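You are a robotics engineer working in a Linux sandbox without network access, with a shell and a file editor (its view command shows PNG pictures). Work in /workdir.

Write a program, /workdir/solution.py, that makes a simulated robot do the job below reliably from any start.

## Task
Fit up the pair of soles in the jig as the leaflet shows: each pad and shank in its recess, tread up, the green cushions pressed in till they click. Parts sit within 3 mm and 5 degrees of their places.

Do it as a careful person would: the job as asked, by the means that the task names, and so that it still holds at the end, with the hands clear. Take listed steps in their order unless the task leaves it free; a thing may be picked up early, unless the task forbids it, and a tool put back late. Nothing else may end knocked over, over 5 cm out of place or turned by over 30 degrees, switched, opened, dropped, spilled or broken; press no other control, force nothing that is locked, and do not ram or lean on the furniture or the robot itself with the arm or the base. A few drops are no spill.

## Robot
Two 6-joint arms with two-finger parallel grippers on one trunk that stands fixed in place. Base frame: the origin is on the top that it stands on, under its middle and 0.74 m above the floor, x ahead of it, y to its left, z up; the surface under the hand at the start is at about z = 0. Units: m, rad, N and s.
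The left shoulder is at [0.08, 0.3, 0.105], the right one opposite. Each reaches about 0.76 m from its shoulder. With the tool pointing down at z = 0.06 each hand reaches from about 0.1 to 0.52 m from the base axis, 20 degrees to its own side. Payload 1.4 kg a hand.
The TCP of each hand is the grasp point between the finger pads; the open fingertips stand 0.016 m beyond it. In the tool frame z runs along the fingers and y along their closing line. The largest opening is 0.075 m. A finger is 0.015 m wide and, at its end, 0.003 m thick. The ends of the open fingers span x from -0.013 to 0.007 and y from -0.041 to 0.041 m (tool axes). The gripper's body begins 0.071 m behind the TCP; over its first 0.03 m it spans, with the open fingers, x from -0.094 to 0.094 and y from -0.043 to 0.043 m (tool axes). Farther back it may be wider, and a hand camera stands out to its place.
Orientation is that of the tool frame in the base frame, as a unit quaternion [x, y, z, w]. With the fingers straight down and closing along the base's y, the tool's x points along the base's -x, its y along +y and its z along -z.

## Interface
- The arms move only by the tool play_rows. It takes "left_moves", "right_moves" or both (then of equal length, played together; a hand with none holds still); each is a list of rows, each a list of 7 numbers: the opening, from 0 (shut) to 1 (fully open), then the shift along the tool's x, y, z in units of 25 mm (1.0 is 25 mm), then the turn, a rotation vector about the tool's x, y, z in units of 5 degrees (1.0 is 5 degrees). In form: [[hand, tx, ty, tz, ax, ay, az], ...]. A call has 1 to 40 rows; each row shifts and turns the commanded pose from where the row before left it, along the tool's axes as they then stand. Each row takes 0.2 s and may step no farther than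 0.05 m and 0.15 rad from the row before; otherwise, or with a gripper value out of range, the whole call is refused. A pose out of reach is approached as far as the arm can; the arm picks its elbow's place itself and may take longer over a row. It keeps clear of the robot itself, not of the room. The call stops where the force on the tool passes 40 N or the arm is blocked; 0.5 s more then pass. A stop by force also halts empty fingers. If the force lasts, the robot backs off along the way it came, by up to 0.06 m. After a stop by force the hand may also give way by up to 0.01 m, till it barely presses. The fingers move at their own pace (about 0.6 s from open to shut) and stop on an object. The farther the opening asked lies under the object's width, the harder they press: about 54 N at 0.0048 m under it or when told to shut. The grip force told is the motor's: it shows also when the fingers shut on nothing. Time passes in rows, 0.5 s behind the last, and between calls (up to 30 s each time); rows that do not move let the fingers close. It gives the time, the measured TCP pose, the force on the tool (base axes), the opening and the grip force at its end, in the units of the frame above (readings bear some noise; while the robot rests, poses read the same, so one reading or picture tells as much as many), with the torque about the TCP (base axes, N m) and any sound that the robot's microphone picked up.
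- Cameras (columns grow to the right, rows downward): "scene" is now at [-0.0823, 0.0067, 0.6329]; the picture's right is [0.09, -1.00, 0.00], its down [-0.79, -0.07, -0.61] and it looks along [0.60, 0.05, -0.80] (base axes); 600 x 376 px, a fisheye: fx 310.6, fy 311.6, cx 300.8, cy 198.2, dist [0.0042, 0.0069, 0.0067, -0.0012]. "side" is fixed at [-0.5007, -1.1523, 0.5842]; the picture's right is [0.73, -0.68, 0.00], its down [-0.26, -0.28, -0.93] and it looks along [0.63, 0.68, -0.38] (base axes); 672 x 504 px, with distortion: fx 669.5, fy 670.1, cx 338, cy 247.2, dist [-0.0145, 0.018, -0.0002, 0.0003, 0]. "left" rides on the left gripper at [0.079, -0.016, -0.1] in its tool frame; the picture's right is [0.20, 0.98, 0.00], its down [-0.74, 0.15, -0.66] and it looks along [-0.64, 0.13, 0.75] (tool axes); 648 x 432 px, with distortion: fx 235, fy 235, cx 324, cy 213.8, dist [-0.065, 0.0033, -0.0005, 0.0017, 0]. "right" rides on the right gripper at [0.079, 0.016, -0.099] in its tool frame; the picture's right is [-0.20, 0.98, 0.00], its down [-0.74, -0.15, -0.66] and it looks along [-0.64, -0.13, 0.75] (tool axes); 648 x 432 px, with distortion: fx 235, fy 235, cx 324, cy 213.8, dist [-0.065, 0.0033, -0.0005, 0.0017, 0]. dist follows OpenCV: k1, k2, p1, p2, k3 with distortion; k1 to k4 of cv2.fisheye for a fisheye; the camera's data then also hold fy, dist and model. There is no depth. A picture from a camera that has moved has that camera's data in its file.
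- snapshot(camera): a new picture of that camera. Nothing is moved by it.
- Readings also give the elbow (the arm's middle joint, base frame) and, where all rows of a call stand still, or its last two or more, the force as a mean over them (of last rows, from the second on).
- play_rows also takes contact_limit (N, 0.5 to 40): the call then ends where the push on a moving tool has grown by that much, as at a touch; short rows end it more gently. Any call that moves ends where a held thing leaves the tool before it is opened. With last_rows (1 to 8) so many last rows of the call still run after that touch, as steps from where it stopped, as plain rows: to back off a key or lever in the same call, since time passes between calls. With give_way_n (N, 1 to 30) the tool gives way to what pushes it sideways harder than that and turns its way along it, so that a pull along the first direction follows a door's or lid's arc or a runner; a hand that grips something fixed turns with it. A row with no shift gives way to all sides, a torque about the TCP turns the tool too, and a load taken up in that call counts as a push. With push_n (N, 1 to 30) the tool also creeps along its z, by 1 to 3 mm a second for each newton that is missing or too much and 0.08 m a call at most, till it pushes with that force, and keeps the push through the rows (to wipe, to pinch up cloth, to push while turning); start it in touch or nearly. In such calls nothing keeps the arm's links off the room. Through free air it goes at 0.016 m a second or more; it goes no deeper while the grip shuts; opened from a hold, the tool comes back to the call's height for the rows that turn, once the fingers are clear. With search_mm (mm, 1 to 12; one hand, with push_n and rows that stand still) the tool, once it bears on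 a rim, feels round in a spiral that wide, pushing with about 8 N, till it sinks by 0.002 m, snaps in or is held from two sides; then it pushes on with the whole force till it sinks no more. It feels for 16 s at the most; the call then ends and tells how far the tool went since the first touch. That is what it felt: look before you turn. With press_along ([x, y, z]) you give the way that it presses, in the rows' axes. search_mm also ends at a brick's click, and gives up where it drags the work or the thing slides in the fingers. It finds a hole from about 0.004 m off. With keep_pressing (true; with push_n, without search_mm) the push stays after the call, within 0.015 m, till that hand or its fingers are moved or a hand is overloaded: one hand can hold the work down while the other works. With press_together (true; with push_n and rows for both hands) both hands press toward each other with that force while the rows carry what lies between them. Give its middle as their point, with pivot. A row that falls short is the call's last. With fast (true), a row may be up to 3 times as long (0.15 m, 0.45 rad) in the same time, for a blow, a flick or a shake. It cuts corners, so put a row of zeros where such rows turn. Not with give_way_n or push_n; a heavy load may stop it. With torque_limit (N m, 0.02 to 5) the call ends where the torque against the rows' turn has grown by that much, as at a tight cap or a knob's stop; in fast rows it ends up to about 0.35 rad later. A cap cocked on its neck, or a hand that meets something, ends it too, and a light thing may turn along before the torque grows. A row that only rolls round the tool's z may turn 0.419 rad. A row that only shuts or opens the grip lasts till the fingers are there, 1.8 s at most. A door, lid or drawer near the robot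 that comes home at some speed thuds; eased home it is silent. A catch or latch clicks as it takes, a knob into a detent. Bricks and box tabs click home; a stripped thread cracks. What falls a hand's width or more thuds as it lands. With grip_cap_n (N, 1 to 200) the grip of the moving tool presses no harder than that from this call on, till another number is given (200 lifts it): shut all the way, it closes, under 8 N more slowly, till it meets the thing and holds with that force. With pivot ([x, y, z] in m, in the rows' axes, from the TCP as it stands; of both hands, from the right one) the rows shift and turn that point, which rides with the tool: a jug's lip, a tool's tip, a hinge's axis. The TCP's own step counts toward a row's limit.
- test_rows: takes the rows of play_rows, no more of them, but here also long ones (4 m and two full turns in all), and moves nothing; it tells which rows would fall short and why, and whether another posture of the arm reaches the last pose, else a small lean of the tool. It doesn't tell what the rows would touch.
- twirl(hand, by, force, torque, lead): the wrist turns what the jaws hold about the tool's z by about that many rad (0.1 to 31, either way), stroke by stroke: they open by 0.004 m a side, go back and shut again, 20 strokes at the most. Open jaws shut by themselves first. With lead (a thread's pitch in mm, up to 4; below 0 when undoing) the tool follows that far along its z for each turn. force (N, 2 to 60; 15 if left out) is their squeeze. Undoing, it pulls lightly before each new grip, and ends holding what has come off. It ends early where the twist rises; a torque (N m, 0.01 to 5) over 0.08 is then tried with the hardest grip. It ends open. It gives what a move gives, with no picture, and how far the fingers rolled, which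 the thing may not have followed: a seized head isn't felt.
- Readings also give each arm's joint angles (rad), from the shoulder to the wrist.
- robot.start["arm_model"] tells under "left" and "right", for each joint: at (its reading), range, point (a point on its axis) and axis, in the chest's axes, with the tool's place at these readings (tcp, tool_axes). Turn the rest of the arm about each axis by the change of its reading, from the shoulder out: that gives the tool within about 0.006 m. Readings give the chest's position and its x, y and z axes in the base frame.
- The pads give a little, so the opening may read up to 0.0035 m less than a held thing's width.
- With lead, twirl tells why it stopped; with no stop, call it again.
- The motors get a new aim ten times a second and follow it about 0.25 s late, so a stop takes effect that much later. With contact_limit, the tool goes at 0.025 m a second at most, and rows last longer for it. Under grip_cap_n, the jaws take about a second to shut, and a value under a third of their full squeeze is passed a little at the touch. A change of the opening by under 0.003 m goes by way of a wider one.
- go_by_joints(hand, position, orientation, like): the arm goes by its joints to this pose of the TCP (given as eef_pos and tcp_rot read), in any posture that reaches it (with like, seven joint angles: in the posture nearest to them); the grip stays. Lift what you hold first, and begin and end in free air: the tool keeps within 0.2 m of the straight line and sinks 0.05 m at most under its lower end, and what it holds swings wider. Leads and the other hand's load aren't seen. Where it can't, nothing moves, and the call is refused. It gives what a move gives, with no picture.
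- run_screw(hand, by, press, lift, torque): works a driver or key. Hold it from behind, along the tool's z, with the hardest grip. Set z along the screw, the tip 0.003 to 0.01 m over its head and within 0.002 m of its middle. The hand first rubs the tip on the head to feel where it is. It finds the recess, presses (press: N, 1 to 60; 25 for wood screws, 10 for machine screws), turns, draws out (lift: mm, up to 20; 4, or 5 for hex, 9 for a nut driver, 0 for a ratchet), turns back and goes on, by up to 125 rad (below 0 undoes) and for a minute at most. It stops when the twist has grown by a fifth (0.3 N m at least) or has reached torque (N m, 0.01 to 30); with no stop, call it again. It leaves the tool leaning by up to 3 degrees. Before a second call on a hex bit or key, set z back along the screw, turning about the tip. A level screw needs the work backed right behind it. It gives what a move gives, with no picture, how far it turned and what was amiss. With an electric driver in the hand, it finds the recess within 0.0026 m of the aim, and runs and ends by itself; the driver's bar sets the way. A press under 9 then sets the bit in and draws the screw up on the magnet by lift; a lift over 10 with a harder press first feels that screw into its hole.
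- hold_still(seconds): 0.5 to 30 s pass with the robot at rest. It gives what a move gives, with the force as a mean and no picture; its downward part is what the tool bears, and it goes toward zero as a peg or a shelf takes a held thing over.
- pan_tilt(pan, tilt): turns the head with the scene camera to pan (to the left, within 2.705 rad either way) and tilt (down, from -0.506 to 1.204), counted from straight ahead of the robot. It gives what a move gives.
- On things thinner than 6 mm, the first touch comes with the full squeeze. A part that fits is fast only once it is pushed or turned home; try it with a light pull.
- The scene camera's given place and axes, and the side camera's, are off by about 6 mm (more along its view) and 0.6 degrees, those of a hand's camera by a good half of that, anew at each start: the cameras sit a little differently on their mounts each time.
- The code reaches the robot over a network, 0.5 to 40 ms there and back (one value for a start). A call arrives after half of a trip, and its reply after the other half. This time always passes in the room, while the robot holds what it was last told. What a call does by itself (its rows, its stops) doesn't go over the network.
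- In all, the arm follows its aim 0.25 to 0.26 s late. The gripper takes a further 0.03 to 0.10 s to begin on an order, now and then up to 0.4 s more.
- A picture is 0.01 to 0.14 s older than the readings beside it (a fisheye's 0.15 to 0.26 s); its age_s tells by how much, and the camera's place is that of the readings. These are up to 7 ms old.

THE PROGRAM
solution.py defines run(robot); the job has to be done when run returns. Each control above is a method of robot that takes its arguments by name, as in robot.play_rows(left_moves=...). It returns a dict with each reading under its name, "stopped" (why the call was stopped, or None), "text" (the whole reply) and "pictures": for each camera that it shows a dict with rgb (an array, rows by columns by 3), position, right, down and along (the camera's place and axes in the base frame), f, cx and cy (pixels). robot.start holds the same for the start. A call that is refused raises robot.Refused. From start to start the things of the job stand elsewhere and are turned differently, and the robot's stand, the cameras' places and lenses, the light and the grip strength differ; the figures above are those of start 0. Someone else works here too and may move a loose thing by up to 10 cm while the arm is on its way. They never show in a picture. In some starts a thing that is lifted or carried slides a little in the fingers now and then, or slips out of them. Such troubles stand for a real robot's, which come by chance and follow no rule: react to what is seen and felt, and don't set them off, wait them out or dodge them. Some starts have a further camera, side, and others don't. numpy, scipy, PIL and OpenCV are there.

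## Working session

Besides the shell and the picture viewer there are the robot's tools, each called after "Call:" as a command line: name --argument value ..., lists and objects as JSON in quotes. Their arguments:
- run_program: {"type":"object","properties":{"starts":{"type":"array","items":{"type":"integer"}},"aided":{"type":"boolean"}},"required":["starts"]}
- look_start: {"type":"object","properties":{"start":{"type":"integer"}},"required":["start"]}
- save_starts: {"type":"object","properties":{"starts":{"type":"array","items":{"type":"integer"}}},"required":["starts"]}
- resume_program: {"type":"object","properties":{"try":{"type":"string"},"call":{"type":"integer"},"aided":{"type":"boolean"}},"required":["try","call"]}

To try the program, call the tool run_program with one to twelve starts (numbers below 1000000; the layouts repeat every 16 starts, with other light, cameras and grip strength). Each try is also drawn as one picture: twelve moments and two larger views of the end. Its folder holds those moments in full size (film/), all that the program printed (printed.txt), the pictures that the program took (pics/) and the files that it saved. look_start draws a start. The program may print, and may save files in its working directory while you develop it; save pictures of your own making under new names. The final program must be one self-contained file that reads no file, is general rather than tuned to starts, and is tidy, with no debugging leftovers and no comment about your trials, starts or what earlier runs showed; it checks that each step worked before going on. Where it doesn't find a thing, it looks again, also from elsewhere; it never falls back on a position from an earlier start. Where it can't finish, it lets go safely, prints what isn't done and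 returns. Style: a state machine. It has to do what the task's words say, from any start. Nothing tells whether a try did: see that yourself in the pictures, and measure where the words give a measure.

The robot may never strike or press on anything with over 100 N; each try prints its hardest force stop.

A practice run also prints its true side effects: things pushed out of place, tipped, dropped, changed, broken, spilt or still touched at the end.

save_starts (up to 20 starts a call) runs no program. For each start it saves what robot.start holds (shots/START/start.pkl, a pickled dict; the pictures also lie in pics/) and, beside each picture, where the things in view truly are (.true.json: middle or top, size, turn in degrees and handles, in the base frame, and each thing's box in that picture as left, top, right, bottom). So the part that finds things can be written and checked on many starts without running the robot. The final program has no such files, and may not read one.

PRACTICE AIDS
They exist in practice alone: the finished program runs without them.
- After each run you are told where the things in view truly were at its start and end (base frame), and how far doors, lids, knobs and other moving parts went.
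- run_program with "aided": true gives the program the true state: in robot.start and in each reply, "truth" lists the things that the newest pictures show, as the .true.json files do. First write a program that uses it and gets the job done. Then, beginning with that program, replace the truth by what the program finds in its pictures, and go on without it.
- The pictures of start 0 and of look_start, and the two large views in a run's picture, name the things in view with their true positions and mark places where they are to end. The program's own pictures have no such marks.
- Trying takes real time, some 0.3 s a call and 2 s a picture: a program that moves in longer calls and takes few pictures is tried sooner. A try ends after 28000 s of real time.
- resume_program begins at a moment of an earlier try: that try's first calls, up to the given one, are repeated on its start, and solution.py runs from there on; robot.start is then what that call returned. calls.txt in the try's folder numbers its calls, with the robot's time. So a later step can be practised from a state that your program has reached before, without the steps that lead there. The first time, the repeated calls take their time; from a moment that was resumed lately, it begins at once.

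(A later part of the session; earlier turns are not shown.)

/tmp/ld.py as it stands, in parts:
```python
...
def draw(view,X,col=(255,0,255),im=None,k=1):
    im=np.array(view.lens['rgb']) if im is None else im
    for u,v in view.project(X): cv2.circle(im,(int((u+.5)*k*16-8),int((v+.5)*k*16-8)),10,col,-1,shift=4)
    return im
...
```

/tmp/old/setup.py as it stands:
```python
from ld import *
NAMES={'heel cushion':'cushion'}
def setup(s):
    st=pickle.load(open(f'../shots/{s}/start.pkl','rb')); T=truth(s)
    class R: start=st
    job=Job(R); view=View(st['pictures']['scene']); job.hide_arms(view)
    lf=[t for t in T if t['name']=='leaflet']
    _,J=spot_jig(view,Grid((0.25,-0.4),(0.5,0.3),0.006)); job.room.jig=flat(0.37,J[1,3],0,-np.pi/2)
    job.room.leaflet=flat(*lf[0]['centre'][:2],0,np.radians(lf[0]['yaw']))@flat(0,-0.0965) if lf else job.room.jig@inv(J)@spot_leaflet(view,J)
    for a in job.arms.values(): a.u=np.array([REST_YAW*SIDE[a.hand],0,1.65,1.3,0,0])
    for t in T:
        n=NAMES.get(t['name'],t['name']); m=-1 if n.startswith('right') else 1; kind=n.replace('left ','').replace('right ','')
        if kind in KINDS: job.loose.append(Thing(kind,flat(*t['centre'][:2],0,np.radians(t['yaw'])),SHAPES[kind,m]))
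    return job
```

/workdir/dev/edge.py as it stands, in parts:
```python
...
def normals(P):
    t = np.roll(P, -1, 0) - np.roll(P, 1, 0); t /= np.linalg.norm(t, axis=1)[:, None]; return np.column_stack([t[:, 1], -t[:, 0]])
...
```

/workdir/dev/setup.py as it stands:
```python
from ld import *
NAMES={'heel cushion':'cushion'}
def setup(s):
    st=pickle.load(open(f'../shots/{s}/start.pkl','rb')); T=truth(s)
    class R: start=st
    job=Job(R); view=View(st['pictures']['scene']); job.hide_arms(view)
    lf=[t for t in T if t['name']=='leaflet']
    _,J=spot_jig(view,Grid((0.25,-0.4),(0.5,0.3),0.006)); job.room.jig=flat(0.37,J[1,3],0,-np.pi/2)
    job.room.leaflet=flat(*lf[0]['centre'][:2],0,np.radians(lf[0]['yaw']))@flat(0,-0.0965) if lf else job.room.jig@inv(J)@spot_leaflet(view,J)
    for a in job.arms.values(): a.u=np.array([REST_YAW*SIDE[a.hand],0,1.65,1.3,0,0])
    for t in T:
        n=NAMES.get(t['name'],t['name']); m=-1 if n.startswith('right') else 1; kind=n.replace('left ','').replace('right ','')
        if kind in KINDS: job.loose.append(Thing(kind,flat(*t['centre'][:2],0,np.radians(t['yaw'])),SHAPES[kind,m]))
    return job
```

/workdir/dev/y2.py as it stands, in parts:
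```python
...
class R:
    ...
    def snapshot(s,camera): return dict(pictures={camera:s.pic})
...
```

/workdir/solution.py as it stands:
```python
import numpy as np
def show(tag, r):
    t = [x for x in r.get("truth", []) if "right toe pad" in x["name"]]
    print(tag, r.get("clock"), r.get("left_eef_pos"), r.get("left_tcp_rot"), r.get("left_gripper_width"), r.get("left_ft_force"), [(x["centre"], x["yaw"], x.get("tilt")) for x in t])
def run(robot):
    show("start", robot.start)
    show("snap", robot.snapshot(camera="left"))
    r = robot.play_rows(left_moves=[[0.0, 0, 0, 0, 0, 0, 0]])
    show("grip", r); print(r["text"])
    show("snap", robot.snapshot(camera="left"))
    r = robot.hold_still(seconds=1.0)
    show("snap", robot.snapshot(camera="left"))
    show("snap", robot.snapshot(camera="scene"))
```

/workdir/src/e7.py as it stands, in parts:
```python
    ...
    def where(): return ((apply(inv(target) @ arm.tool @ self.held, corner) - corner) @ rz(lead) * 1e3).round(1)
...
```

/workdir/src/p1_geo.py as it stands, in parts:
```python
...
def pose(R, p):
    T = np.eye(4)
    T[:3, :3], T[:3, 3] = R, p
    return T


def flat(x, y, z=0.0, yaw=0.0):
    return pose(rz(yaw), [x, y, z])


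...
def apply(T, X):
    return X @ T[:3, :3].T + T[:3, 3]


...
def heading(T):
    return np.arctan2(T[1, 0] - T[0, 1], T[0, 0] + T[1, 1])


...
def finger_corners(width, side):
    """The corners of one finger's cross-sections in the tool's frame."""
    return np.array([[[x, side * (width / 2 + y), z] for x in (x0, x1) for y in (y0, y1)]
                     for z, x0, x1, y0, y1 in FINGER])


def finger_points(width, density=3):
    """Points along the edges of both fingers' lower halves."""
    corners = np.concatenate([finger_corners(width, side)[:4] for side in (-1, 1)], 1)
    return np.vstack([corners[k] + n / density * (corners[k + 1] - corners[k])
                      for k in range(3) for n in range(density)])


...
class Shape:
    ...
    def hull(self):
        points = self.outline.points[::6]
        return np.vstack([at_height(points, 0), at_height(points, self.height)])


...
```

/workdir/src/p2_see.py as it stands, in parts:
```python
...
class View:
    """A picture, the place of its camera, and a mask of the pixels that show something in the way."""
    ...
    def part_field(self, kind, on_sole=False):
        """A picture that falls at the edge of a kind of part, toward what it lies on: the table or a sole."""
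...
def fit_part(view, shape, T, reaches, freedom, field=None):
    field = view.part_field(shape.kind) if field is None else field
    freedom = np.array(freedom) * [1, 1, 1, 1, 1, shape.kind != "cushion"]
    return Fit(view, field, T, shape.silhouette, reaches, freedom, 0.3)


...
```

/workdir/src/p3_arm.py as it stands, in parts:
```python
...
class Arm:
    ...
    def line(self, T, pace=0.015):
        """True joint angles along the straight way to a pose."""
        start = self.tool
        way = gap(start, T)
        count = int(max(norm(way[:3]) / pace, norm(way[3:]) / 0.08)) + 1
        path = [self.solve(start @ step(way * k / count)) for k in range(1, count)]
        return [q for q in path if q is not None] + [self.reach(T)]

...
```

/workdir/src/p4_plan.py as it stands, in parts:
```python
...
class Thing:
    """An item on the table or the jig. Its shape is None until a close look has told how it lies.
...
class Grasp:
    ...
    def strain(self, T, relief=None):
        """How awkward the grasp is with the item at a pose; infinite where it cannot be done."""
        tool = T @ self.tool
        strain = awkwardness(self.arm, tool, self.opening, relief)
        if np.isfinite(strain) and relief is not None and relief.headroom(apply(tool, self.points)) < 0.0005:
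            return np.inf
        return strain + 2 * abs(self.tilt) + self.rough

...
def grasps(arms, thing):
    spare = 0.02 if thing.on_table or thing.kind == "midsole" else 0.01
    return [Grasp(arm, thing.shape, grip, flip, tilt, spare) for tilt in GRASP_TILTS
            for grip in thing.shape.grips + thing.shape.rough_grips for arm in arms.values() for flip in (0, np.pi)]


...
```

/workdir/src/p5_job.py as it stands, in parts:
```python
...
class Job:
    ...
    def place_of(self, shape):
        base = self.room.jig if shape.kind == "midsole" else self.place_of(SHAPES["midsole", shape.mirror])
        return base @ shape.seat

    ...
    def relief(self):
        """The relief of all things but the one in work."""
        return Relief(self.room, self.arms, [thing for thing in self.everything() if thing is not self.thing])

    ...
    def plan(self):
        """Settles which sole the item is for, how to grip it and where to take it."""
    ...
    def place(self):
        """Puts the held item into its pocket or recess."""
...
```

```bash
cd /workdir; cp solution_040.py solution.py; ls runs/041_start234/pics | tail -12; python3 - <<'E'
import cv2,numpy as np,glob
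fs=sorted(glob.glob('runs/041_start234/pics/*left.png'))
print(fs)
ims=[cv2.resize(cv2.imread(f)[0:300,150:520],None,fx=2,fy=2,interpolation=cv2.INTER_CUBIC) for f in ['runs/040_start234/pics/780_left.png']+fs[-4:-1]]
cv2.imwrite('v/b234.png',np.vstack([np.hstack(ims[:2]),np.hstack(ims[2:4])]))
E
sed -n 240,345p solution.py
```

```text
785_left.json
785_left.png
787_left.json
787_left.png
790_left.json
790_left.png
791_scene.json
791_scene.png
['runs/041_start234/pics/785_left.png', 'runs/041_start234/pics/787_left.png', 'runs/041_start234/pics/790_left.png']
JIG_HALF, JIG_TOP, POCKET_X, POCKET_FLOOR, POCKET_PLAY = np.array([0.119, 0.149]), 0.018, 0.0555, 0.010, 0.0009
MIDSOLE_HEIGHT, RECESS_DEPTH, RECESS_PLAY, TREAD_DEPTH = 0.024, 0.004, 0.0006, 0.0035
LEAN, BACK_OFF, WIGGLE = 0.26, 0.006, 0.05
LEAFLET_HALF, LEAFLET_HEIGHT, LEAFLET_LEAN = 0.21, 0.265, 0.5


class Outline:
    """A closed curve as evenly spaced points with outward normals."""

    def __init__(self, corners, spacing, smooth=False):
        if cv2.contourArea(np.float32(corners * 1000), True) < 0:
            corners = corners[::-1]
        loop = np.vstack([corners, corners[:1]])
        along = np.r_[0, np.cumsum(norm(np.diff(loop, axis=0)))]
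        t = np.linspace(0, along[-1], int(along[-1] / spacing), endpoint=False)
        if smooth:
            self.points = CubicSpline(along, loop, bc_type="periodic")(t)
        else:
            self.points = np.column_stack([np.interp(t, along, loop[:, k]) for k in (0, 1)])
        tangent = np.roll(self.points, -1, 0) - np.roll(self.points, 1, 0)
        self.normals = tangent[:, ::-1] * [1, -1] / norm(tangent)[:, None]

    def grown(self, by):
        return self.points + self.normals * np.reshape(by, (-1, 1))


class Shape:
    """An item of the left (mirror 1) or right (mirror -1) sole. Its frame lies in the middle of its underside."""

    def __init__(self, kind, mirror):
        self.kind, self.mirror = kind, mirror
        self.name = ("left " if mirror > 0 else "right ") + kind
        sole = kind == "midsole"
        corners = np.reshape(MIDSOLE_OUTLINE if sole else RECESS_OUTLINES[kind], (-1, 2)) * [mirror, 1] / 1e4
        middle = np.zeros(2) if sole else (corners.min(0) + corners.max(0)) / 2
        self.outline = Outline(corners - middle, 0.003 if sole else 0.0015, sole)
        if sole:
            self.height = MIDSOLE_HEIGHT
            self.seat = flat(mirror * POCKET_X, 0, POCKET_FLOOR)
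            self.recess = self.outline.grown(POCKET_PLAY)
        else:
            self.height = 0.011 if kind.endswith("pad") else 0.010
            self.seat = flat(*middle, MIDSOLE_HEIGHT - RECESS_DEPTH)
            self.recess = self.outline.points
            self.outline.points = self.outline.grown(-RECESS_PLAY)
        self.radius = norm(self.outline.points).max()
        self.grips = [self.centred(np.array([x * mirror, y]) - middle, a * mirror) for x, y, a in GRIPS[kind]]
        self.rough_grips = [self.centred(point, angle + skew) for point, angle, _ in self.grips for skew in SKEWS[kind]]
        self.leeways = {} if sole else {lead: self.leeway(lead) for lead in np.radians(np.arange(0, 360, 15))}

    def centred(self, point, angle):
        """The middle, direction and width of the grip along the line through a point."""
        line = np.array([np.cos(angle), np.sin(angle)])
        offsets = self.outline.points - point
        along = (offsets @ line)[np.abs(offsets @ [-line[1], line[0]]) < 0.004]
        return point + line * (along.max() + along.min()) / 2, angle, along.max() - along.min()

    def silhouette(self, eye, low=0.0, high=1.0):
        """The points that bound a layer of the item as seen from a place in its frame, and their outward normals."""
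        rim = self.outline
        levels = np.clip(np.array(PROFILES[self.kind]) / 1000, [low, -1], [high, 1])
        away = np.sum((rim.points - eye[:2]) * rim.normals, 1) / eye[2]
        z, grow = levels[np.argmax(away[:, None] * levels[:, 0] + levels[:, 1], 1)].T
        return at_height(rim.grown(grow), z), at_height(rim.normals, 0)

    def corner(self, lead):
        """The point of the underside that lies farthest along a bearing."""
        return np.array([*self.outline.points[np.argmax(self.outline.points @ rz(lead)[:2, 0])], 0])

    def leaning(self, lead, tilt, forward, height, twist=0.0):
        """The part's pose in its seat's frame when it leans toward a bearing, its corner shifted forward and up."""
        ahead, across, corner = rz(lead)[:, 0], rz(lead)[:, 1], self.corner(lead)
        R = rz(twist) @ rotmat(tilt * across)
        return pose(R, corner + forward * ahead + height * UP - R @ corner)

    def leeway(self, lead):
        """How far off its aim the part may be for its lowest corner to dip into the recess."""
        X = apply(self.leaning(lead, LEAN, -BACK_OFF, RECESS_DEPTH / 2), at_height(self.outline.points, 0))
        return min(cv2.pointPolygonTest(np.float32(self.recess * 1000), tuple(x * 1000), True) / 1000
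                   for x in X[X[:, 2] < RECESS_DEPTH, :2])

    def hull(self):
        points = self.outline.points[::6]
        return np.vstack([at_height(points, 0), at_height(points, self.height)])


SHAPES = {(kind, mirror): Shape(kind, mirror) for kind in KINDS for mirror in (1, -1)}


def pocket_edges():
    """The rims of the jig's pockets, with normals that lead from bright to dark."""
    soles = [SHAPES["midsole", mirror] for mirror in (1, -1)]
    return (np.vstack([at_height(s.recess + s.seat[:2, 3], JIG_TOP) for s in soles]),
            np.vstack([at_height(-s.outline.normals, 0) for s in soles]))


def midsole_edges(mirror, recesses=PARTS):
    """The rims on a midsole's top, with normals that lead from bright to dark."""
    rim = SHAPES["midsole", mirror].outline
    points, normals = [rim.points], [rim.normals]
    for kind in recesses:
        shape = SHAPES[kind, mirror]
        points.append(shape.recess[::2] + shape.seat[:2, 3])
        normals.append(-shape.outline.normals[::2])
    return at_height(np.vstack(points), MIDSOLE_HEIGHT), at_height(np.vstack(normals), 0)
Traceback (most recent call last):
  File "<stdin>", line 5, in <module>
ValueError: all the input array dimensions except for the concatenation axis must match exactly, but along dimension 1, the array at index 0 has size 1480 and the array at index 1 has size 740
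```

View /workdir/v/b234.png

```text
The path /workdir/v/b234.png does not exist. Please provide a valid path.
```

```bash
cd /workdir; python3 - <<'E'
import cv2,numpy as np,glob
fs=sorted(glob.glob('runs/041_start234/pics/*left.png'))
ims=[cv2.resize(cv2.imread(f)[0:300,200:480],None,fx=2,fy=2,interpolation=cv2.INTER_CUBIC) for f in ['runs/040_start234/pics/780_left.png']+fs[:2]]
cv2.imwrite('v/b234.png',np.hstack(ims))
E
cd dev; cat > w51.py <<'E'
from setup import *
job=setup(10) if os.path.exists('../shots/10') else None
t=[t for t in job.loose if t.kind=='toe pad' and t.xy[1]>0][0]; print(t.pose[:3,3],np.degrees(heading(t.pose)))
job.thing=t
for k in (1,-1):
    for kind in ('midsole',): job.seated[kind,k]=Thing(kind,job.place_of(SHAPES[kind,k]),SHAPES[kind,k])
job.loose=[x for x in job.loose if x.kind!='midsole']
r=job.relief()
for g in grasps(job.arms,t):
    s=g.strain(t.pose,r)
    if np.isfinite(s): print(g.arm.hand,np.degrees(g.tilt),g.rough,round(g.width,4),round(s,2),Rotation.from_matrix((t.pose@g.tool)[:3,:3]).as_quat(),(t.pose@g.tool)[:3,3])
job.plan(); g=job.grasp; print(np.degrees(g.tilt),g.rough,job.target[:3,3],Rotation.from_matrix((t.pose@g.tool)[:3,:3]).as_quat())
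for kind in PARTS:
    s=SHAPES[kind,-1]
    for gr in s.grips+s.rough_grips:
        p,a,w=gr; line=np.array([np.cos(a),np.sin(a)]); ac=np.array([-line[1],line[0]])
        o=s.outline.points-p; out=[]
        for half in (0.004,0.008,0.012):
            m=np.abs(o@ac)<half; idx=np.where(m)[0]; i=idx[np.argmax((o@line)[m])]; j=idx[np.argmin((o@line)[m])]
            n1,n2=s.outline.normals[i],s.outline.normals[j]
            out.append((round(float(np.degrees(np.arcsin(n1@ac)))),round(float(np.degrees(np.arcsin(n2@ac)))),round(float((o[i]@ac)*1000),1),round(float((o[j]@ac)*1000),1)))
        print(kind,round(np.degrees(a)),round(w*1000,1),out)
E
python w51.py
```

```text
[0.636 0.183 0.   ] -73.0
left -36.0 True 0.035 3.17 [ 0.3754  0.8738 -0.122   0.2839] [0.636  0.1845 0.0206]
left -42.0 False 0.0342 2.92 [ 0.4633  0.8105 -0.1778  0.3111] [0.6374 0.1864 0.02  ]
left -42.0 True 0.035 3.53 [ 0.3685  0.8578 -0.1415  0.3293] [0.6356 0.185  0.02  ]
plan right toe pad ('left', np.float64(-42.0), False, array([0.42, 0.12]))
-42.0 False [0.42 0.12 0.  ] [ 0.4633  0.8105 -0.1778  0.3111]
shank 0 27.0 [(-9, -5, 3.0, 3.6), (4, 0, 5.8, 5.1), (4, 0, 5.8, 5.1)]
shank -13 27.7 [(4, -3, -3.0, 3.3), (4, -3, -7.5, 3.3), (4, -3, -10.5, 3.3)]
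shank 13 27.8 [(3, 3, 4.0, -3.9), (3, 3, 4.0, -6.9), (3, 3, 4.0, -11.4)]
shank 78 49.1 [(-1, 3, -3.2, -0.9), (-1, 3, -3.2, -0.9), (-1, 3, -3.2, -0.9)]
shank 90 48.0 [(0, 1, -2.7, 2.5), (3, 1, 4.8, 2.5), (3, 1, 4.8, 2.5)]
shank 102 48.9 [(-2, -10, 2.4, 0.1), (-2, -10, 2.4, 0.1), (-2, -10, 2.4, 0.1)]
cushion 30 30.0 [(2, 0, 0.6, 0.1), (2, 0, 0.6, 0.1), (2, 0, 0.6, 0.1)]
cushion 0 30.0 [(-1, -1, -0.2, -0.5), (-1, -1, -0.2, -0.5), (-1, -1, -0.2, -0.5)]
cushion -30 30.0 [(1, 1, 0.4, 0.3), (1, 1, 0.4, 0.3), (1, 1, 0.4, 0.3)]
cushion 45 30.0 [(-1, -1, -0.4, -0.3), (-1, -1, -0.4, -0.3), (-1, -1, -0.4, -0.3)]
cushion 120 30.0 [(1, 1, 0.3, 0.4), (1, 1, 0.3, 0.4), (1, 1, 0.3, 0.4)]
cushion 135 30.0 [(2, 0, 0.7, 0.0), (2, 0, 0.7, 0.0), (2, 0, 0.7, 0.0)]
cushion 15 30.0 [(1, 1, 0.2, 0.5), (1, 1, 0.2, 0.5), (1, 1, 0.2, 0.5)]
cushion 90 30.0 [(-2, 0, -0.6, -0.1), (-2, 0, -0.6, -0.1), (-2, 0, -0.6, -0.1)]
cushion 105 30.0 [(0, -2, -0.1, -0.6), (0, -2, -0.1, -0.6), (0, -2, -0.1, -0.6)]
cushion -15 30.0 [(-2, 0, -0.6, -0.1), (-2, 0, -0.6, -0.1), (-2, 0, -0.6, -0.1)]
cushion 60 30.0 [(0, 2, 0.0, 0.7), (0, 2, 0.0, 0.7), (0, 2, 0.0, 0.7)]
cushion 75 30.0 [(1, 1, 0.5, 0.3), (1, 1, 0.5, 0.3), (1, 1, 0.5, 0.3)]
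toe pad -76 34.2 [(0, 2, 2.6, 4.0), (0, 2, 7.1, 4.0), (0, 2, 11.7, 4.0)]
toe pad -90 36.3 [(13, -1, -3.9, 2.9), (13, -1, -6.8, 2.9), (13, -1, -11.3, 2.9)]
toe pad -63 35.0 [(-13, 1, 3.1, 0.4), (-13, 1, 7.5, 0.4), (-13, 1, 11.9, 0.4)]
inner pad -76 44.8 [(0, 0, -2.7, 3.9), (0, 0, -7.2, 6.9), (0, 0, -11.7, 11.4)]
inner pad 0 34.4 [(-4, 0, 3.9, 2.7), (-2, 0, 6.9, 7.2), (0, 1, 11.3, 11.7)]
inner pad -90 47.5 [(13, -13, -3.4, 3.2), (13, -13, -7.8, 7.5), (12, -11, -10.7, 11.9)]
inner pad -63 46.2 [(9, 9, 1.0, -2.9), (9, -1, 1.0, -4.3), (9, -1, 1.0, -4.3)]
inner pad -13 35.5 [(3, -13, -2.8, 3.1), (-1, -12, -7.2, 7.5), (-1, -1, -7.2, 10.4)]
inner pad 13 36.9 [(-15, 13, 2.8, -3.8), (-13, 13, 7.1, -6.7), (-10, 13, 11.5, -11.1)]
outer pad 0 33.6 [(0, -1, -3.9, -0.5), (0, -1, -7.0, -0.5), (0, -1, -11.5, -0.5)]
outer pad -76 44.7 [(0, 0, 2.6, 3.5), (2, 0, 5.6, 6.6), (2, 0, 5.6, 11.1)]
outer pad -13 35.5 [(13, -9, -3.0, 3.1), (13, -6, -7.4, 7.6), (8, -2, -11.8, 10.5)]
outer pad 13 35.2 [(-13, 7, 2.7, -2.7), (-13, 2, 7.1, -7.2), (-13, 2, 11.6, -11.7)]
outer pad -90 47.1 [(13, -13, -2.7, 2.8), (13, -13, -7.2, 7.3), (-2, -8, -10.0, 11.7)]
outer pad -63 46.9 [(-3, -1, 3.4, -3.2), (11, -1, 4.7, -3.2), (11, -1, 4.7, -3.2)]
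heel pad -90 36.4 [(-1, 0, 0.4, 3.5), (-1, 0, 0.4, 8.0), (-1, 0, 0.4, 11.0)]
heel pad -103 38.2 [(2, -13, -2.9, 3.7), (-2, -13, -4.3, 6.6), (-2, -13, -4.3, 11.0)]
heel pad -77 38.0 [(1, 13, 3.6, -2.8), (1, 13, 3.6, -7.2), (1, 13, 3.6, -11.6)]
```

View /workdir/v/b234.png

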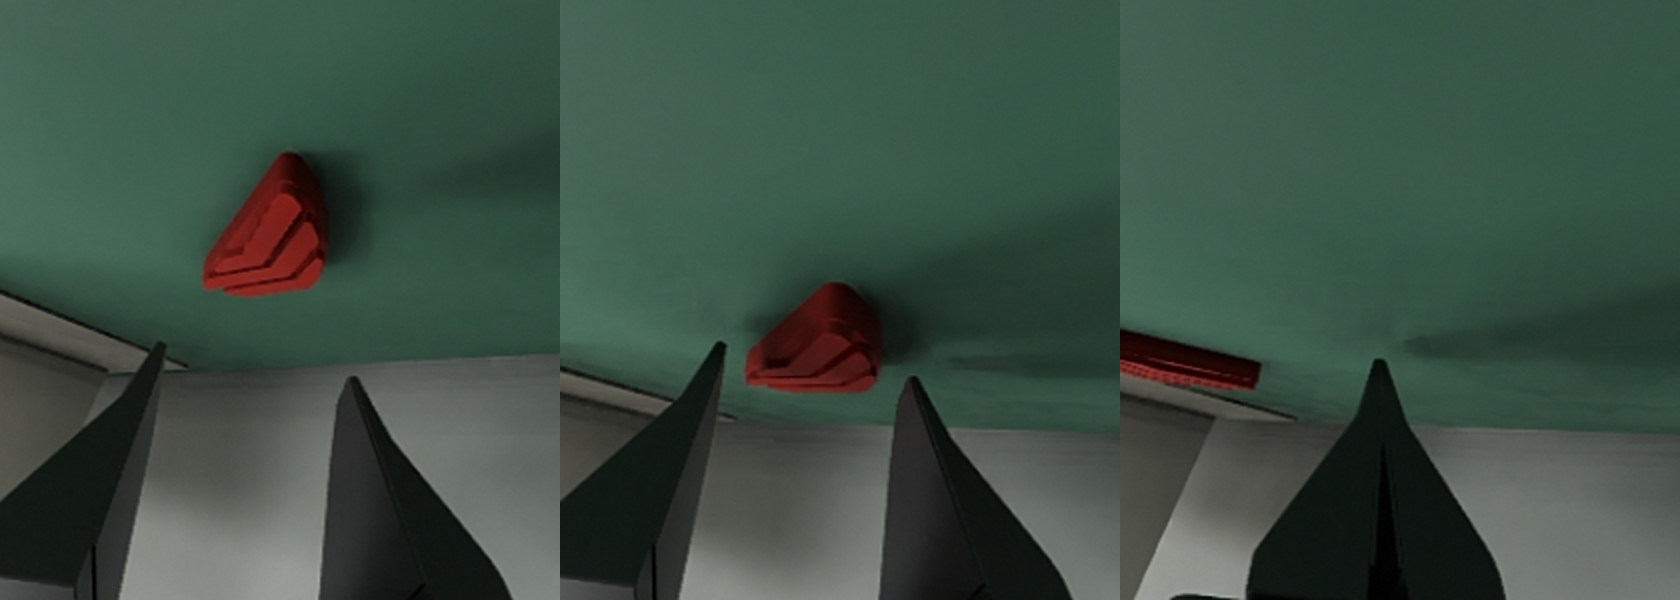

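```bash
cd /workdir; sed -n 365,600p solution.py
```

```text
def sample(image, uv):
    return map_coordinates(image, [uv[..., 1], uv[..., 0]], order=1, mode="nearest")


class View:
    """A picture, the place of its camera, and a mask of the pixels that show something in the way."""

    def __init__(self, picture, place=None):
        self.lens = picture
        if place is None:
            axes = np.column_stack([picture["right"], picture["down"], picture["along"]])
            place = pose(Rotation.from_matrix(axes).as_matrix(), picture["position"])
        self.place = place
        rgb = cv2.GaussianBlur(np.asarray(picture["rgb"], np.float32), (0, 0), 0.6) + 4
        chroma = np.log(rgb[..., [0, 2]] / rgb[..., 1:2])
        green = (np.abs(chroma - PALETTE["table"][:2]).max(-1) < 0.15) & (rgb[..., 1] > 55)
        self.rgb = rgb * np.float32(TABLE_RGB / np.median(rgb[green], 0)) if green.mean() > 0.02 else rgb
        self.red, self.blue = (np.log(self.rgb[..., k] / self.rgb[..., 1]) for k in (0, 2))
        self.bright = np.log(self.rgb[..., 1] / TABLE_RGB[1])
        self.hidden = np.zeros(self.bright.shape, np.uint8)
        self.distances = {}

    def pixels(self, X):
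        """Where points in the camera's frame show in the picture."""
        z = np.maximum(X[..., 2], 1e-4)
        x, y, k = X[..., 0] / z, X[..., 1] / z, self.lens["dist"]
        r2 = x * x + y * y
        if self.lens["model"] == "fisheye":
            r = np.sqrt(r2) + 1e-12
            t = np.arctan(r)
            scale = t * np.polyval([k[3], k[2], k[1], k[0], 1], t * t) / r
            x, y = x * scale, y * scale
        else:
            r2 = np.minimum(r2, 6.0)
            scale = 1 + r2 * (k[0] + r2 * (k[1] + r2 * k[4]))
            x, y = (x * scale + 2 * k[2] * x * y + k[3] * (r2 + 2 * x * x),
                    y * scale + 2 * k[3] * x * y + k[2] * (r2 + 2 * y * y))
        uv = np.stack([self.lens["f"] * x + self.lens["cx"], self.lens["fy"] * y + self.lens["cy"]], -1) - 0.5
        return np.where(X[..., 2:] > 0.01, np.clip(uv, -3000, 3000), -3000.0)

    def project(self, X):
        return self.pixels(apply(inv(self.place), X))

    def shows(self, uv):
        rows, columns = self.hidden.shape
        u, v = np.clip(uv[..., 0], 0, columns - 1), np.clip(uv[..., 1], 0, rows - 1)
        inside = (u > 3) & (u < columns - 4) & (v > 3) & (v < rows - 4)
        return inside & (self.hidden[np.int32(v + 0.5), np.int32(u + 0.5)] == 0)

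    def hide(self, X, margin):
        """Masks the convex hull of points in the room, with a margin in pixels."""
        X = apply(inv(self.place), X.reshape(-1, 3))
        X = X[X[:, 2] > 0.012]
        if len(X) > 2:
            hull = cv2.convexHull(np.int32(self.pixels(X) + 0.5))
            cv2.fillConvexPoly(self.hidden, hull, 1)
            cv2.polylines(self.hidden, [hull], True, 1, int(2 * margin))

    def hide_hand(self, tool, width, margin):
        for side in (-1, 1):
            corners = apply(tool, finger_corners(width, side))
            for k in range(len(corners) - 1):
                self.hide(corners[k:k + 2], margin)
        for y in np.arange(-0.07, 0.06, 0.02):
            body = itertools.product((-0.03, 0.014), (y, y + 0.02), (-0.061, -0.15))
            self.hide(apply(tool, np.array(list(body))), margin + 3)

    def colour_distance(self, names):
        for name in set(names) - set(self.distances):
            red, blue, low, high = PALETTE[name]
            if name == "table":
                near = np.float32((np.hypot(self.red - red, self.blue - blue) < 0.25) & (self.bright > -0.5))
                weight = cv2.blur(near, (41, 41)) + 0.02
                red, blue = ((cv2.blur(near * plane, (41, 41)) + 0.02 * usual) / weight
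                             for plane, usual in ((self.red, red), (self.blue, blue)))
            shade = 0.6 * (self.bright - np.clip(self.bright, low, high))
            self.distances[name] = np.sqrt((self.red - red) ** 2 + (self.blue - blue) ** 2 + shade ** 2)
        return np.min([self.distances[name] for name in names], 0)

    def likeness(self, names, rivals=None):
        """For each pixel, from -1 to 1: how much nearer its colour is to the named ones than to their rivals."""
        own = self.colour_distance(names)
        other = self.colour_distance([name for name in rivals or PALETTE if name not in names])
        return np.float32((other - own) / (other + own + 1e-6))

    def part_field(self, kind, on_sole=False):
        """A picture that falls at the edge of a kind of part, toward what it lies on: the table or a sole."""
        if COLOUR[kind] in DARK:
            red, green, blue = np.moveaxis(self.rgb, -1, 0)
            if on_sole:
                darkness = -4 * np.log(cv2.morphologyEx(red + 20, cv2.MORPH_CLOSE, np.ones((7, 7))))
                bluish = cv2.GaussianBlur(np.clip(self.blue - self.red, -0.1, 0.3), (0, 0), 0.8)
                return darkness + 12 * bluish * (kind == "shank")
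            greenness = cv2.GaussianBlur(green - (red + blue) / 2, (0, 0), 0.7)
            around = cv2.blur(cv2.dilate(cv2.blur(greenness, (3, 3)), np.ones((9, 9))), (7, 7))
            return np.clip(1 - 2 * greenness / np.maximum(around, 10), -1, 1)
        if on_sole:
            return cv2.GaussianBlur(sharpened(self.likeness(lookalikes(kind))), (0, 0), 0.6)
        table = np.array(PALETTE["table"][:2])
        way = PALETTE[COLOUR[kind]][:2] - table
        share = np.float32((np.dstack([self.red, self.blue]) - table) @ way / (way @ way))
        core = cv2.erode(np.float32(share > 0.45), np.ones((3, 3)))
        full = (cv2.blur(core * np.minimum(share, 1.1), (25, 25)) + 0.01) / (cv2.blur(core, (25, 25)) + 0.01)
        return cv2.GaussianBlur(sharpened(2 * share / full - 1), (0, 0), 0.6)

    def from_above(self, field, grid):
        """A field of this picture on a grid of points in the room; 0 where the picture does not show them."""
        uv = self.project(grid)
        values = cv2.remap(field, np.float32(uv[..., 0]), np.float32(uv[..., 1]), cv2.INTER_LINEAR)
        return np.where(self.shows(uv), values, 0).astype(np.float32)

    def edges(self, field, M, reach, X, N):
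        """The steepest fall of a field along the normals N of points X, on a thing at M in the camera's frame."""
        uv = self.pixels(apply(M, X))
        tangent = self.pixels(apply(M, X + 1e-4 * np.cross(UP, N))) - uv
        normal = tangent[:, ::-1] * [1, -1] / (norm(tangent)[:, None] + 1e-12)
        normal *= np.sign(np.sum(normal * (self.pixels(apply(M, X + 1e-4 * N)) - uv), 1))[:, None]
        offsets = np.arange(-reach - 1.5, reach + 1.51, 0.5)
        profile = sample(field, uv[:, None] + offsets[None, :, None] * normal[:, None])
        fall = profile[:, :-4] - profile[:, 4:]
        k, i = np.argmax(fall[:, 1:-1], 1) + 1, np.arange(len(X))
        before, peak, after = fall[i, k - 1], fall[i, k], fall[i, k + 1]
        shift = offsets[k + 2] + 0.25 * (before - after) / np.minimum(before - 2 * peak + after, -1e-6)
        is_peak = (peak >= before) & (peak >= after)
        found = uv + np.where(is_peak, shift, 0)[:, None] * normal
        return found, normal, np.where(is_peak, peak, 0), self.shows(uv) & self.shows(found)


class Fit:
    """The pose of a thing whose edges were matched in a view, moving it only in the ways that `freedom` allows."""

    def __init__(self, view, field, T, edges, reaches, freedom, contrast):
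        freedom = np.asarray(freedom, float)
        free = np.eye(6)[freedom > 0]
        M, moved = inv(view.place) @ T, np.zeros(len(free))
        self.support, self.seen, self.information = 0.0, 0.0, np.zeros((6, 6))
        for reach in reaches:
            X, N = edges(inv(M)[:3, 3]) if callable(edges) else edges
            found, normal, strength, shown = view.edges(field, M, reach, X, N)
            used = shown & (strength > contrast)
            self.seen = shown.mean()
            if used.sum() < 12:
                self.support = 0.0
                break
            X, found, normal = X[used], found[used], normal[used]
            for _ in range(2):
                miss, J = jacobian(lambda v: np.sum((view.pixels(apply(M @ step(v @ free), X)) - found) * normal, 1),
                                   len(free))
                weight = 1 / (1 + (miss / max(0.5, reach / 4)) ** 2)
                H, prior = J.T @ (J * weight[:, None]), np.diag(freedom[freedom > 0] ** -2.0)
                change = -np.linalg.solve(H + prior, J.T @ (weight * miss) + prior @ moved)
                M, moved = M @ step(change @ free), moved + change
            self.support = np.sum(1 / (1 + (miss + J @ change) ** 2)) / shown.sum()
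            self.information = free.T @ H @ free
        self.pose = view.place @ M


ON_PLANE = (0.05, 0.05, 0, 0, 0, 1.0)
IN_SPACE = (0.02, 0.02, 0.02, 0.1, 0.1, 0.1)


class Grid:
    """Evenly spaced points over a rectangle of the table; rows run along x and columns along y."""

    def __init__(self, low, high, spacing):
        self.low, self.spacing = np.array(low, float), spacing
        self.xy = np.stack(np.meshgrid(*(np.arange(a, b, spacing) for a, b in zip(low, high)), indexing="ij"), -1)

    def at(self, z):
        return np.dstack([self.xy, np.full(self.xy.shape[:2], z)])

    def stencil(self, layers, radius, yaw):
        """A template of filled outlines, each with its value, turned by yaw; its weights sum to 1."""
        half = int(radius / self.spacing) + 1
        image = np.zeros((2 * half + 1,) * 2, np.float32)
        for points, value in layers:
            corners = (points @ rz(yaw)[:2, :2].T)[:, ::-1] / self.spacing + half
            cv2.fillPoly(image, [np.int32(corners * 16)], value, shift=4)
        return image / np.abs(image).sum()

    def match(self, fields, layers, radius, yaws):
        """The best score and pose of templates on fields seen from above."""
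        best = (-1.0, None)
        for yaw in yaws:
            score = sum(cv2.filter2D(field, -1, self.stencil(layer, radius, yaw), borderType=cv2.BORDER_CONSTANT)
                        for field, layer in zip(fields, layers)) / len(fields)
            k = np.unravel_index(np.argmax(score), score.shape)
            if score[k] > best[0]:
                best = (float(score[k]), flat(*self.xy[k], 0, yaw))
        return best


def box(half, grow=0.0):
    return np.array([[-1, -1], [1, -1], [1, 1], [-1, 1]]) * (np.asarray(half) + grow)


def sharpened(field):
    return np.clip(3 * field, -1, 1)


def spot_jig(view, grid):
    plate = view.from_above(sharpened(view.likeness(DARK)), grid.at(JIG_TOP))
    shade = view.from_above(view.bright, grid.at(JIG_TOP))
    on_plate = np.float32(plate > 0)
    mean = cv2.blur(shade * on_plate, (21, 21)) / (cv2.blur(on_plate, (21, 21)) + 1e-3)
    relief = np.clip(10 * (shade - mean), -1, 1) * on_plate
    pockets = [(SHAPES["midsole", m].recess + [m * POCKET_X, 0], -1) for m in (1, -1)]
    layers = [[(box(JIG_HALF, 0.025), -1), (box(JIG_HALF), 1)], [(box(JIG_HALF), 1)] + pockets]
    return grid.match([plate, relief], layers, 0.24, np.radians(np.arange(0, 360, 4)))


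def spot_midsoles(view, z=0.0):
    """Matches of either midsole on the large patches of their recesses' yellow, as (score, shape, pose), best first."""
    pale, yellow = (sharpened(view.likeness(names)) for names in (["white", "yellow"], ["yellow"]))
    height = z + MIDSOLE_HEIGHT - 0.002

    def match(shape, middle, half, spacing, yaws):
        rim, grid = shape.outline, Grid(middle - half, middle + half, spacing)
        recesses = [(SHAPES[kind, shape.mirror].recess + SHAPES[kind, shape.mirror].seat[:2, 3], 1) for kind in PARTS]
        layers = [[(rim.grown(0.02), -1), (rim.grown(0.008), 0), (rim.points, 1)], [(rim.points, -1)] + recesses]
        return grid.match([view.from_above(field, grid.at(height)) for field in (pale, yellow)], layers, 0.16, yaws)

    table, spots = Grid((0, -0.95), (0.7, 0.85), 0.004), []
    mask = cv2.morphologyEx(np.uint8(view.from_above(yellow, table.at(height)) > 0), cv2.MORPH_OPEN, np.ones((3, 3)))
    _, labels, stats, _ = cv2.connectedComponentsWithStats(cv2.dilate(mask, np.ones((7, 7))))
    for k, mirror in itertools.product(1 + np.argsort(-stats[1:, 4])[:4], (1, -1)):
        if stats[k, 4] * table.spacing ** 2 > 0.004:
            shape = SHAPES["midsole", mirror]
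            _, T = match(shape, table.xy[labels == k].mean(0), 0.22, 0.006, np.radians(np.arange(0, 360, 6)))
            score, T = match(shape, T[:2, 3], 0.17, 0.003, heading(T) + np.radians(np.arange(-4, 5, 1)))
            spots.append((score, shape, raised(T, z)))
    return sorted(spots, key=lambda spot: -spot[0])
```

```bash
cd /workdir; sed -n 600,690p solution.py; cd dev; cat > w52.py <<'E'
from ld import *
import json
sh=SHAPES['toe pad',-1]; Tt=flat(0.636,0.183,0,np.radians(-73))
ims=[]
for n,w in (('040_start234/pics/780_left',0.0545),('041_start234/pics/785_left',0.0545)):
    d=json.load(open(f'../runs/{n}.json')); d['rgb']=cv2.imread(f'../runs/{n}.png')[...,::-1].copy()
    v=View(d); field=v.part_field('toe pad')
    best=None
    for dx,dy,dz in itertools.product((-0.008,0,0.008),(-0.008,0,0.008),(-0.012,-0.006,0,0.006)):
        f=fit_part(v,sh,flat(dx,dy,dz)@Tt,(12,8,6,4,2,2),(0.02,0.02,0.02,0.03,0.03,0.1),field)
        if best is None or f.support>best.support: best=f
    cam=Tt@inv(best.pose)@v.place
    tool=cam@inv(CAMERA_MOUNT['left'])
    print(n,best.support,'cam',cam[:3,3],'read',v.place[:3,3],'tool',tool[:3,3],Rotation.from_matrix(tool[:3,:3]).as_quat())
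    for s in (-1,1):
        X=apply(tool,finger_corners(w,s)[:2].reshape(-1,3)); print('  finger',s,X[np.argsort(X[:,2])[:2]])
    v.place=cam
    im=cv2.resize(np.array(d['rgb']),None,fx=4,fy=4,interpolation=cv2.INTER_CUBIC)
    im=draw(v,apply(Tt,sh.hull()),(0,255,255),im,4)
    im=draw(v,apply(tool,finger_points(w,10)),(255,255,0),im,4)
    ims.append(im[200:1100,1000:1800,::-1])
cv2.imwrite('../v/c234.png',np.hstack(ims))
E
python w52.py
```

```text
def patches(mask, grid):
    """The patches of a mask on a grid that have about the size of a part."""
    mask = cv2.morphologyEx(np.uint8(mask), cv2.MORPH_OPEN, np.ones((3, 3)))
    count, labels, stats, _ = cv2.connectedComponentsWithStats(mask)
    return [np.uint8(labels == k) for k in range(1, count)
            if 3e-4 < stats[k, 4] * grid.spacing ** 2 < 5e-3 and max(stats[k, 2:4]) * grid.spacing <= 0.11]


def spot_parts(view, grid, z=0.005):
    """Patches of a part's colour and size that lie on the table's green, as (kind, x and y) pairs."""
    points = grid.at(z)
    table = view.from_above(view.likeness(["table"]), points)
    shade = view.from_above(view.bright, points)
    spots = []
    for kind in ("cushion", "toe pad", "inner pad", "outer pad", "shank"):
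        for patch in patches(view.from_above(view.likeness(lookalikes(kind)), points) > 0, grid):
            near, far = (cv2.dilate(patch, np.ones((2 * int(d / grid.spacing) + 1,) * 2)) for d in (0.008, 0.02))
            ring = table[far > near]
            if np.sum(ring > 0) > 0.55 * np.sum(ring != 0) > 0.15 * len(ring):
                around = np.median(shade[(far > near) & (table > 0)])
                black = kind == "shank" and np.percentile(shade[patch > 0], 70) - around < -0.55
                spots.append(("heel pad" if black else kind, grid.xy[patch > 0].mean(0)))
    return spots


def spot_leaflet(view, jig):
    """The pose of the middle of the leaflet's front foot, with y leading away from the jig; None if not seen."""
    def border(half, grow):
        foot = [(k * half, -grow) for k in np.linspace(-0.97, 0.97, 20)]
        x, z = np.array(foot + [(k * (half + grow), h) for k in (-1, 1) for h in np.linspace(0.005, 0.06, 8)]).T
        return np.column_stack([x, LEAFLET_LEAN * z, z])

    shade, best = np.log(view.rgb.min(-1)), (0.35, None)
    shifts = Grid((-0.2, JIG_HALF[1]), (0.2, JIG_HALF[1] + 0.11), 0.004).at(0.0).reshape(-1, 1, 3)
    for yaw, half in itertools.product(np.radians(np.arange(-12, 13)), LEAFLET_HALF * np.array([0.97, 1, 1.03])):
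        paper, beside = (sample(shade, view.project(apply(jig, shifts + border(half, grow) @ rz(yaw).T)))
                         for grow in (-0.004, 0.004))
        score = np.clip(paper - beside, -1, 1).mean(1)
        if score.max() > best[0]:
            best = (score.max(), jig @ flat(*shifts[score.argmax(), 0], yaw))
    return best[1]


def fit_midsole(view, mirror, T, reaches, freedom, recesses=PARTS):
    return Fit(view, view.rgb.min(-1), T, midsole_edges(mirror, recesses), reaches, freedom, 10)


def fit_part(view, shape, T, reaches, freedom, field=None):
    field = view.part_field(shape.kind) if field is None else field
    freedom = np.array(freedom) * [1, 1, 1, 1, 1, shape.kind != "cushion"]
    return Fit(view, field, T, shape.silhouette, reaches, freedom, 0.3)


def identify_part(view, kind, xy, z=0.0):
    """The best fitting shape and fit for a patch of a kind's colour, over all turns and all parts of that colour."""
    field = view.part_field(kind, z > 0)
    shapes = [SHAPES[other, mirror] for other in PARTS if lookalikes(other) == lookalikes(kind)
              for mirror in ((1, -1) if other in HANDED else (1,))]
    yaws = [0.0] if kind == "cushion" else np.radians(np.arange(0, 360, 24))
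    reach = max(3, int(0.006 * view.lens["f"] / norm(view.place[:3, 3] - [*xy, z])))
    fits = [(shape, fit_part(view, shape, flat(*xy, z, yaw), (reach, reach, 3), ON_PLANE, field))
            for shape in shapes for yaw in yaws]
    fits.sort(key=lambda pair: -pair[1].support * pair[1].seen)
    fits = [(shape, fit_part(view, shape, fit.pose, (3, 2), ON_PLANE, field)) for shape, fit in fits[:6]]
    return max(fits, key=lambda pair: pair[1].support * (1 + pair[1].seen))


def fills(view, shape, T):
    """Tells whether a part's colour shows within its outline, as it does not in an empty recess of the same shape."""
    uv = view.project(apply(T, at_height(0.6 * shape.outline.points, shape.height)))
    return np.mean(sample(view.likeness(own_colours(shape.kind)), uv) > 0) > 0.4


def misfit(view, shape, seat):
    """How far a part's edge strays from where it would be in its recess, and how much of that edge is in sight."""
    M = inv(view.place) @ seat
    eye = inv(M)[:3, 3]
    X, N = shape.silhouette(eye, RECESS_DEPTH)
    uv = view.pixels(apply(M, X))
    reach = max(3, int(0.006 * view.lens["f"] / norm(eye)))
    found, normal, strength, shown = view.edges(view.part_field(shape.kind, True), M, reach, X, N)
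    scale = np.maximum(np.sum((view.pixels(apply(M, X + 1e-3 * N)) - uv) * normal, 1) / 1e-3, 1)
    grooved = view.pixels(apply(M, shape.silhouette(eye, RECESS_DEPTH, shape.height - TREAD_DEPTH)[0]))
    stray = np.min([np.abs(np.sum((found - expected) * normal, 1)) for expected in (uv, grooved)], 0)
    stray = np.where(strength > 0.3, stray / scale, 0.006) * shown
    return median_filter(stray, 9, mode="wrap").max(), shown.mean()
# ---------------------------------------------------------------------------------------------------- the room

# Points that bound the gripper's body and its camera, in the tool's frame.
BODY = np.array([[x, s * y, z] for x, y, z in [
040_start234/pics/780_left 0.8574346558033654 cam [0.5244 0.2744 0.0826] read [0.5337 0.277  0.0788] tool [0.6229 0.1941 0.0621] [ 0.3681  0.8566 -0.1436  0.3319]
  finger -1 [[0.6076 0.1703 0.0465]
 [0.6058 0.1687 0.0465]]
  finger 1 [[0.6491 0.2097 0.0464]
 [0.6474 0.2081 0.0464]]
041_start234/pics/785_left 0.9105257014165004 cam [0.5317 0.2665 0.0436] read [0.5413 0.2693 0.0406] tool [0.6304 0.1866 0.0224] [ 0.369   0.8576 -0.1382  0.3306]
  finger -1 [[0.6134 0.1613 0.0065]
 [0.6152 0.163  0.0065]]
  finger 1 [[0.6549 0.2008 0.0069]
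 [0.6567 0.2025 0.0069]]
```

View /workdir/v/c234.png

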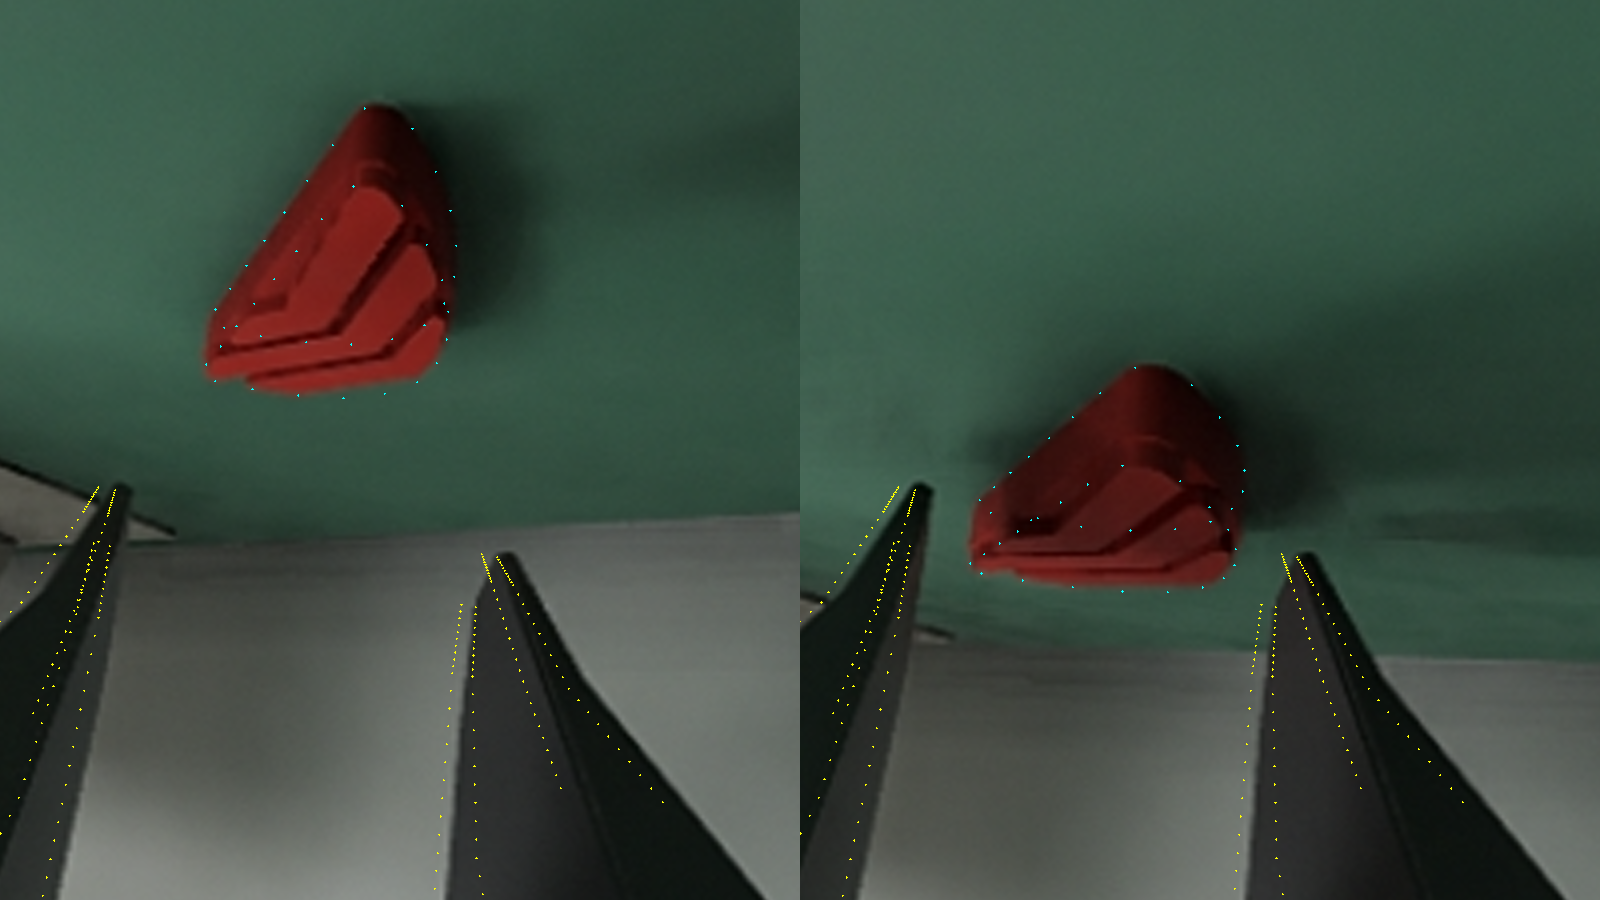

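```bash
cd /workdir; cat > solution.py <<'E'
import numpy as np
from scipy.spatial.transform import Rotation
def show(tag, r):
    t = [x for x in r.get("truth", []) if "right toe pad" in x["name"]]
    print(tag, r.get("clock"), r.get("left_eef_pos"), r.get("left_gripper_width"), r.get("left_finger_force"), [(x["centre"], x["yaw"], x.get("tilt")) for x in t])
def run(robot):
    show("start", robot.start)
    R = Rotation.from_quat(robot.start["left_tcp_rot"]).as_matrix()
    def row(o, dz): return [o, *map(float, R.T @ [0, 0, dz] / 0.025), 0, 0, 0]
    o = 0.0545 / 0.075
    show("down", robot.play_rows(left_moves=[row(o, -0.002), row(o, -0.002)]))
    show("grip", robot.play_rows(left_moves=[row(0.0, 0)]))
    show("lift", robot.play_rows(left_moves=[row(0.0, 0.015)] * 3))
    show("snap", robot.snapshot(camera="left"))
E
```

```text
(no output)
```

Call:
resume_program --try "040_start234" --call 731 --aided true

```text
start 234: the program ran to its end; ended at 994 s after 4 calls; force stops 0; side effects: none; picture: runs/042_start234/film.png
truly, at the start (base frame, m): right midsole middle [0.374, 0.128, 0.012], turned -85.0 degrees; heel pad middle [0.288, -0.399, 0.006], turned 148.0 degrees; shank middle [0.273, 0.28, 0.005], turned -55.0 degrees; right outer pad middle [0.189, -0.347, 0.006], turned -123.0 degrees; right inner pad middle [0.366, 0.287, 0.006], turned -7.0 degrees; right toe pad middle [0.636, 0.183, 0.006], turned -73.0 degrees; left midsole middle [0.405, -0.267, 0.012], turned 79.0 degrees; heel pad middle [0.53, 0.375, 0.006], turned -112.0 degrees; shank middle [0.404, -0.424, 0.005], turned 100.0 degrees; left outer pad middle [0.14, 0.129, 0.006], turned 63.0 degrees; left inner pad middle [0.502, -0.411, 0.006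], turned -5.0 degrees; left toe pad middle [0.377, -0.56, 0.006], turned 99.0 degrees; heel cushion middle [0.179, 0.232, 0.005], turned 47.0 degrees; heel cushion middle [0.107, -0.431, 0.005], turned -105.0 degrees; leaflet middle [0.658, -0.187, 0.133], turned -91.0 degrees
truly, at the end (base frame, m): right midsole middle [0.369, -0.015, 0.022], turned -90.0 degrees; heel pad middle [0.288, -0.399, 0.006], turned 148.0 degrees; shank middle [0.356, -0.008, 0.035], turned -90.0 degrees; right outer pad middle [0.416, 0.009, 0.036], turned -92.0 degrees; right inner pad middle [0.427, -0.039, 0.036], turned -91.0 degrees; right toe pad middle [0.763, 0.07, 0.006], turned -70.0 degrees; left midsole middle [0.37, -0.125, 0.022], turned -90.0 degrees; heel pad middle [0.53, 0.375, 0.006], turned -112.0 degrees; shank middle [0.358, -0.131, 0.035], turned -91.0 degrees; left outer pad middle [0.14, 0.129, 0.006], turned 63.0 degrees; left inner pad middle [0.502, -0.411, 0.006], turned -5.0 degrees; left toe pad middle [0.377, -0.56, 0.006], turned 99.0 degrees; heel cushion middle [0.309, -0.012, 0.035], turned 47.0 degrees; heel cushion middle [0.31, -0.128, 0.035], turned -116.0 degrees; leaflet middle [0.658, -0.187, 0.133], turned -91.0 degrees; heel clamp plate middle [0.185, -0.98, 0.015], turned -90.0 degrees
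start 989.8 [0.6369, 0.1872, 0.0145] 0.0545 0.0 [([0.636, 0.183, 0.006], -73.0, 0)]
down 990.7 [0.6369, 0.187, 0.0135] 0.0545 0.1 [([0.636, 0.183, 0.006], -73.0, 0)]
grip 992.4 [0.6368, 0.1876, 0.0122] 0.0003 36.5 [([0.763, 0.07, 0.006], -70.0, 0)]
lift 993.5 [0.6399, 0.1867, 0.0414] 0.0003 36.1 [([0.763, 0.07, 0.006], -70.0, 0)]
snap None None None None [([0.763, 0.07, 0.006], -70.0, 0)]
```

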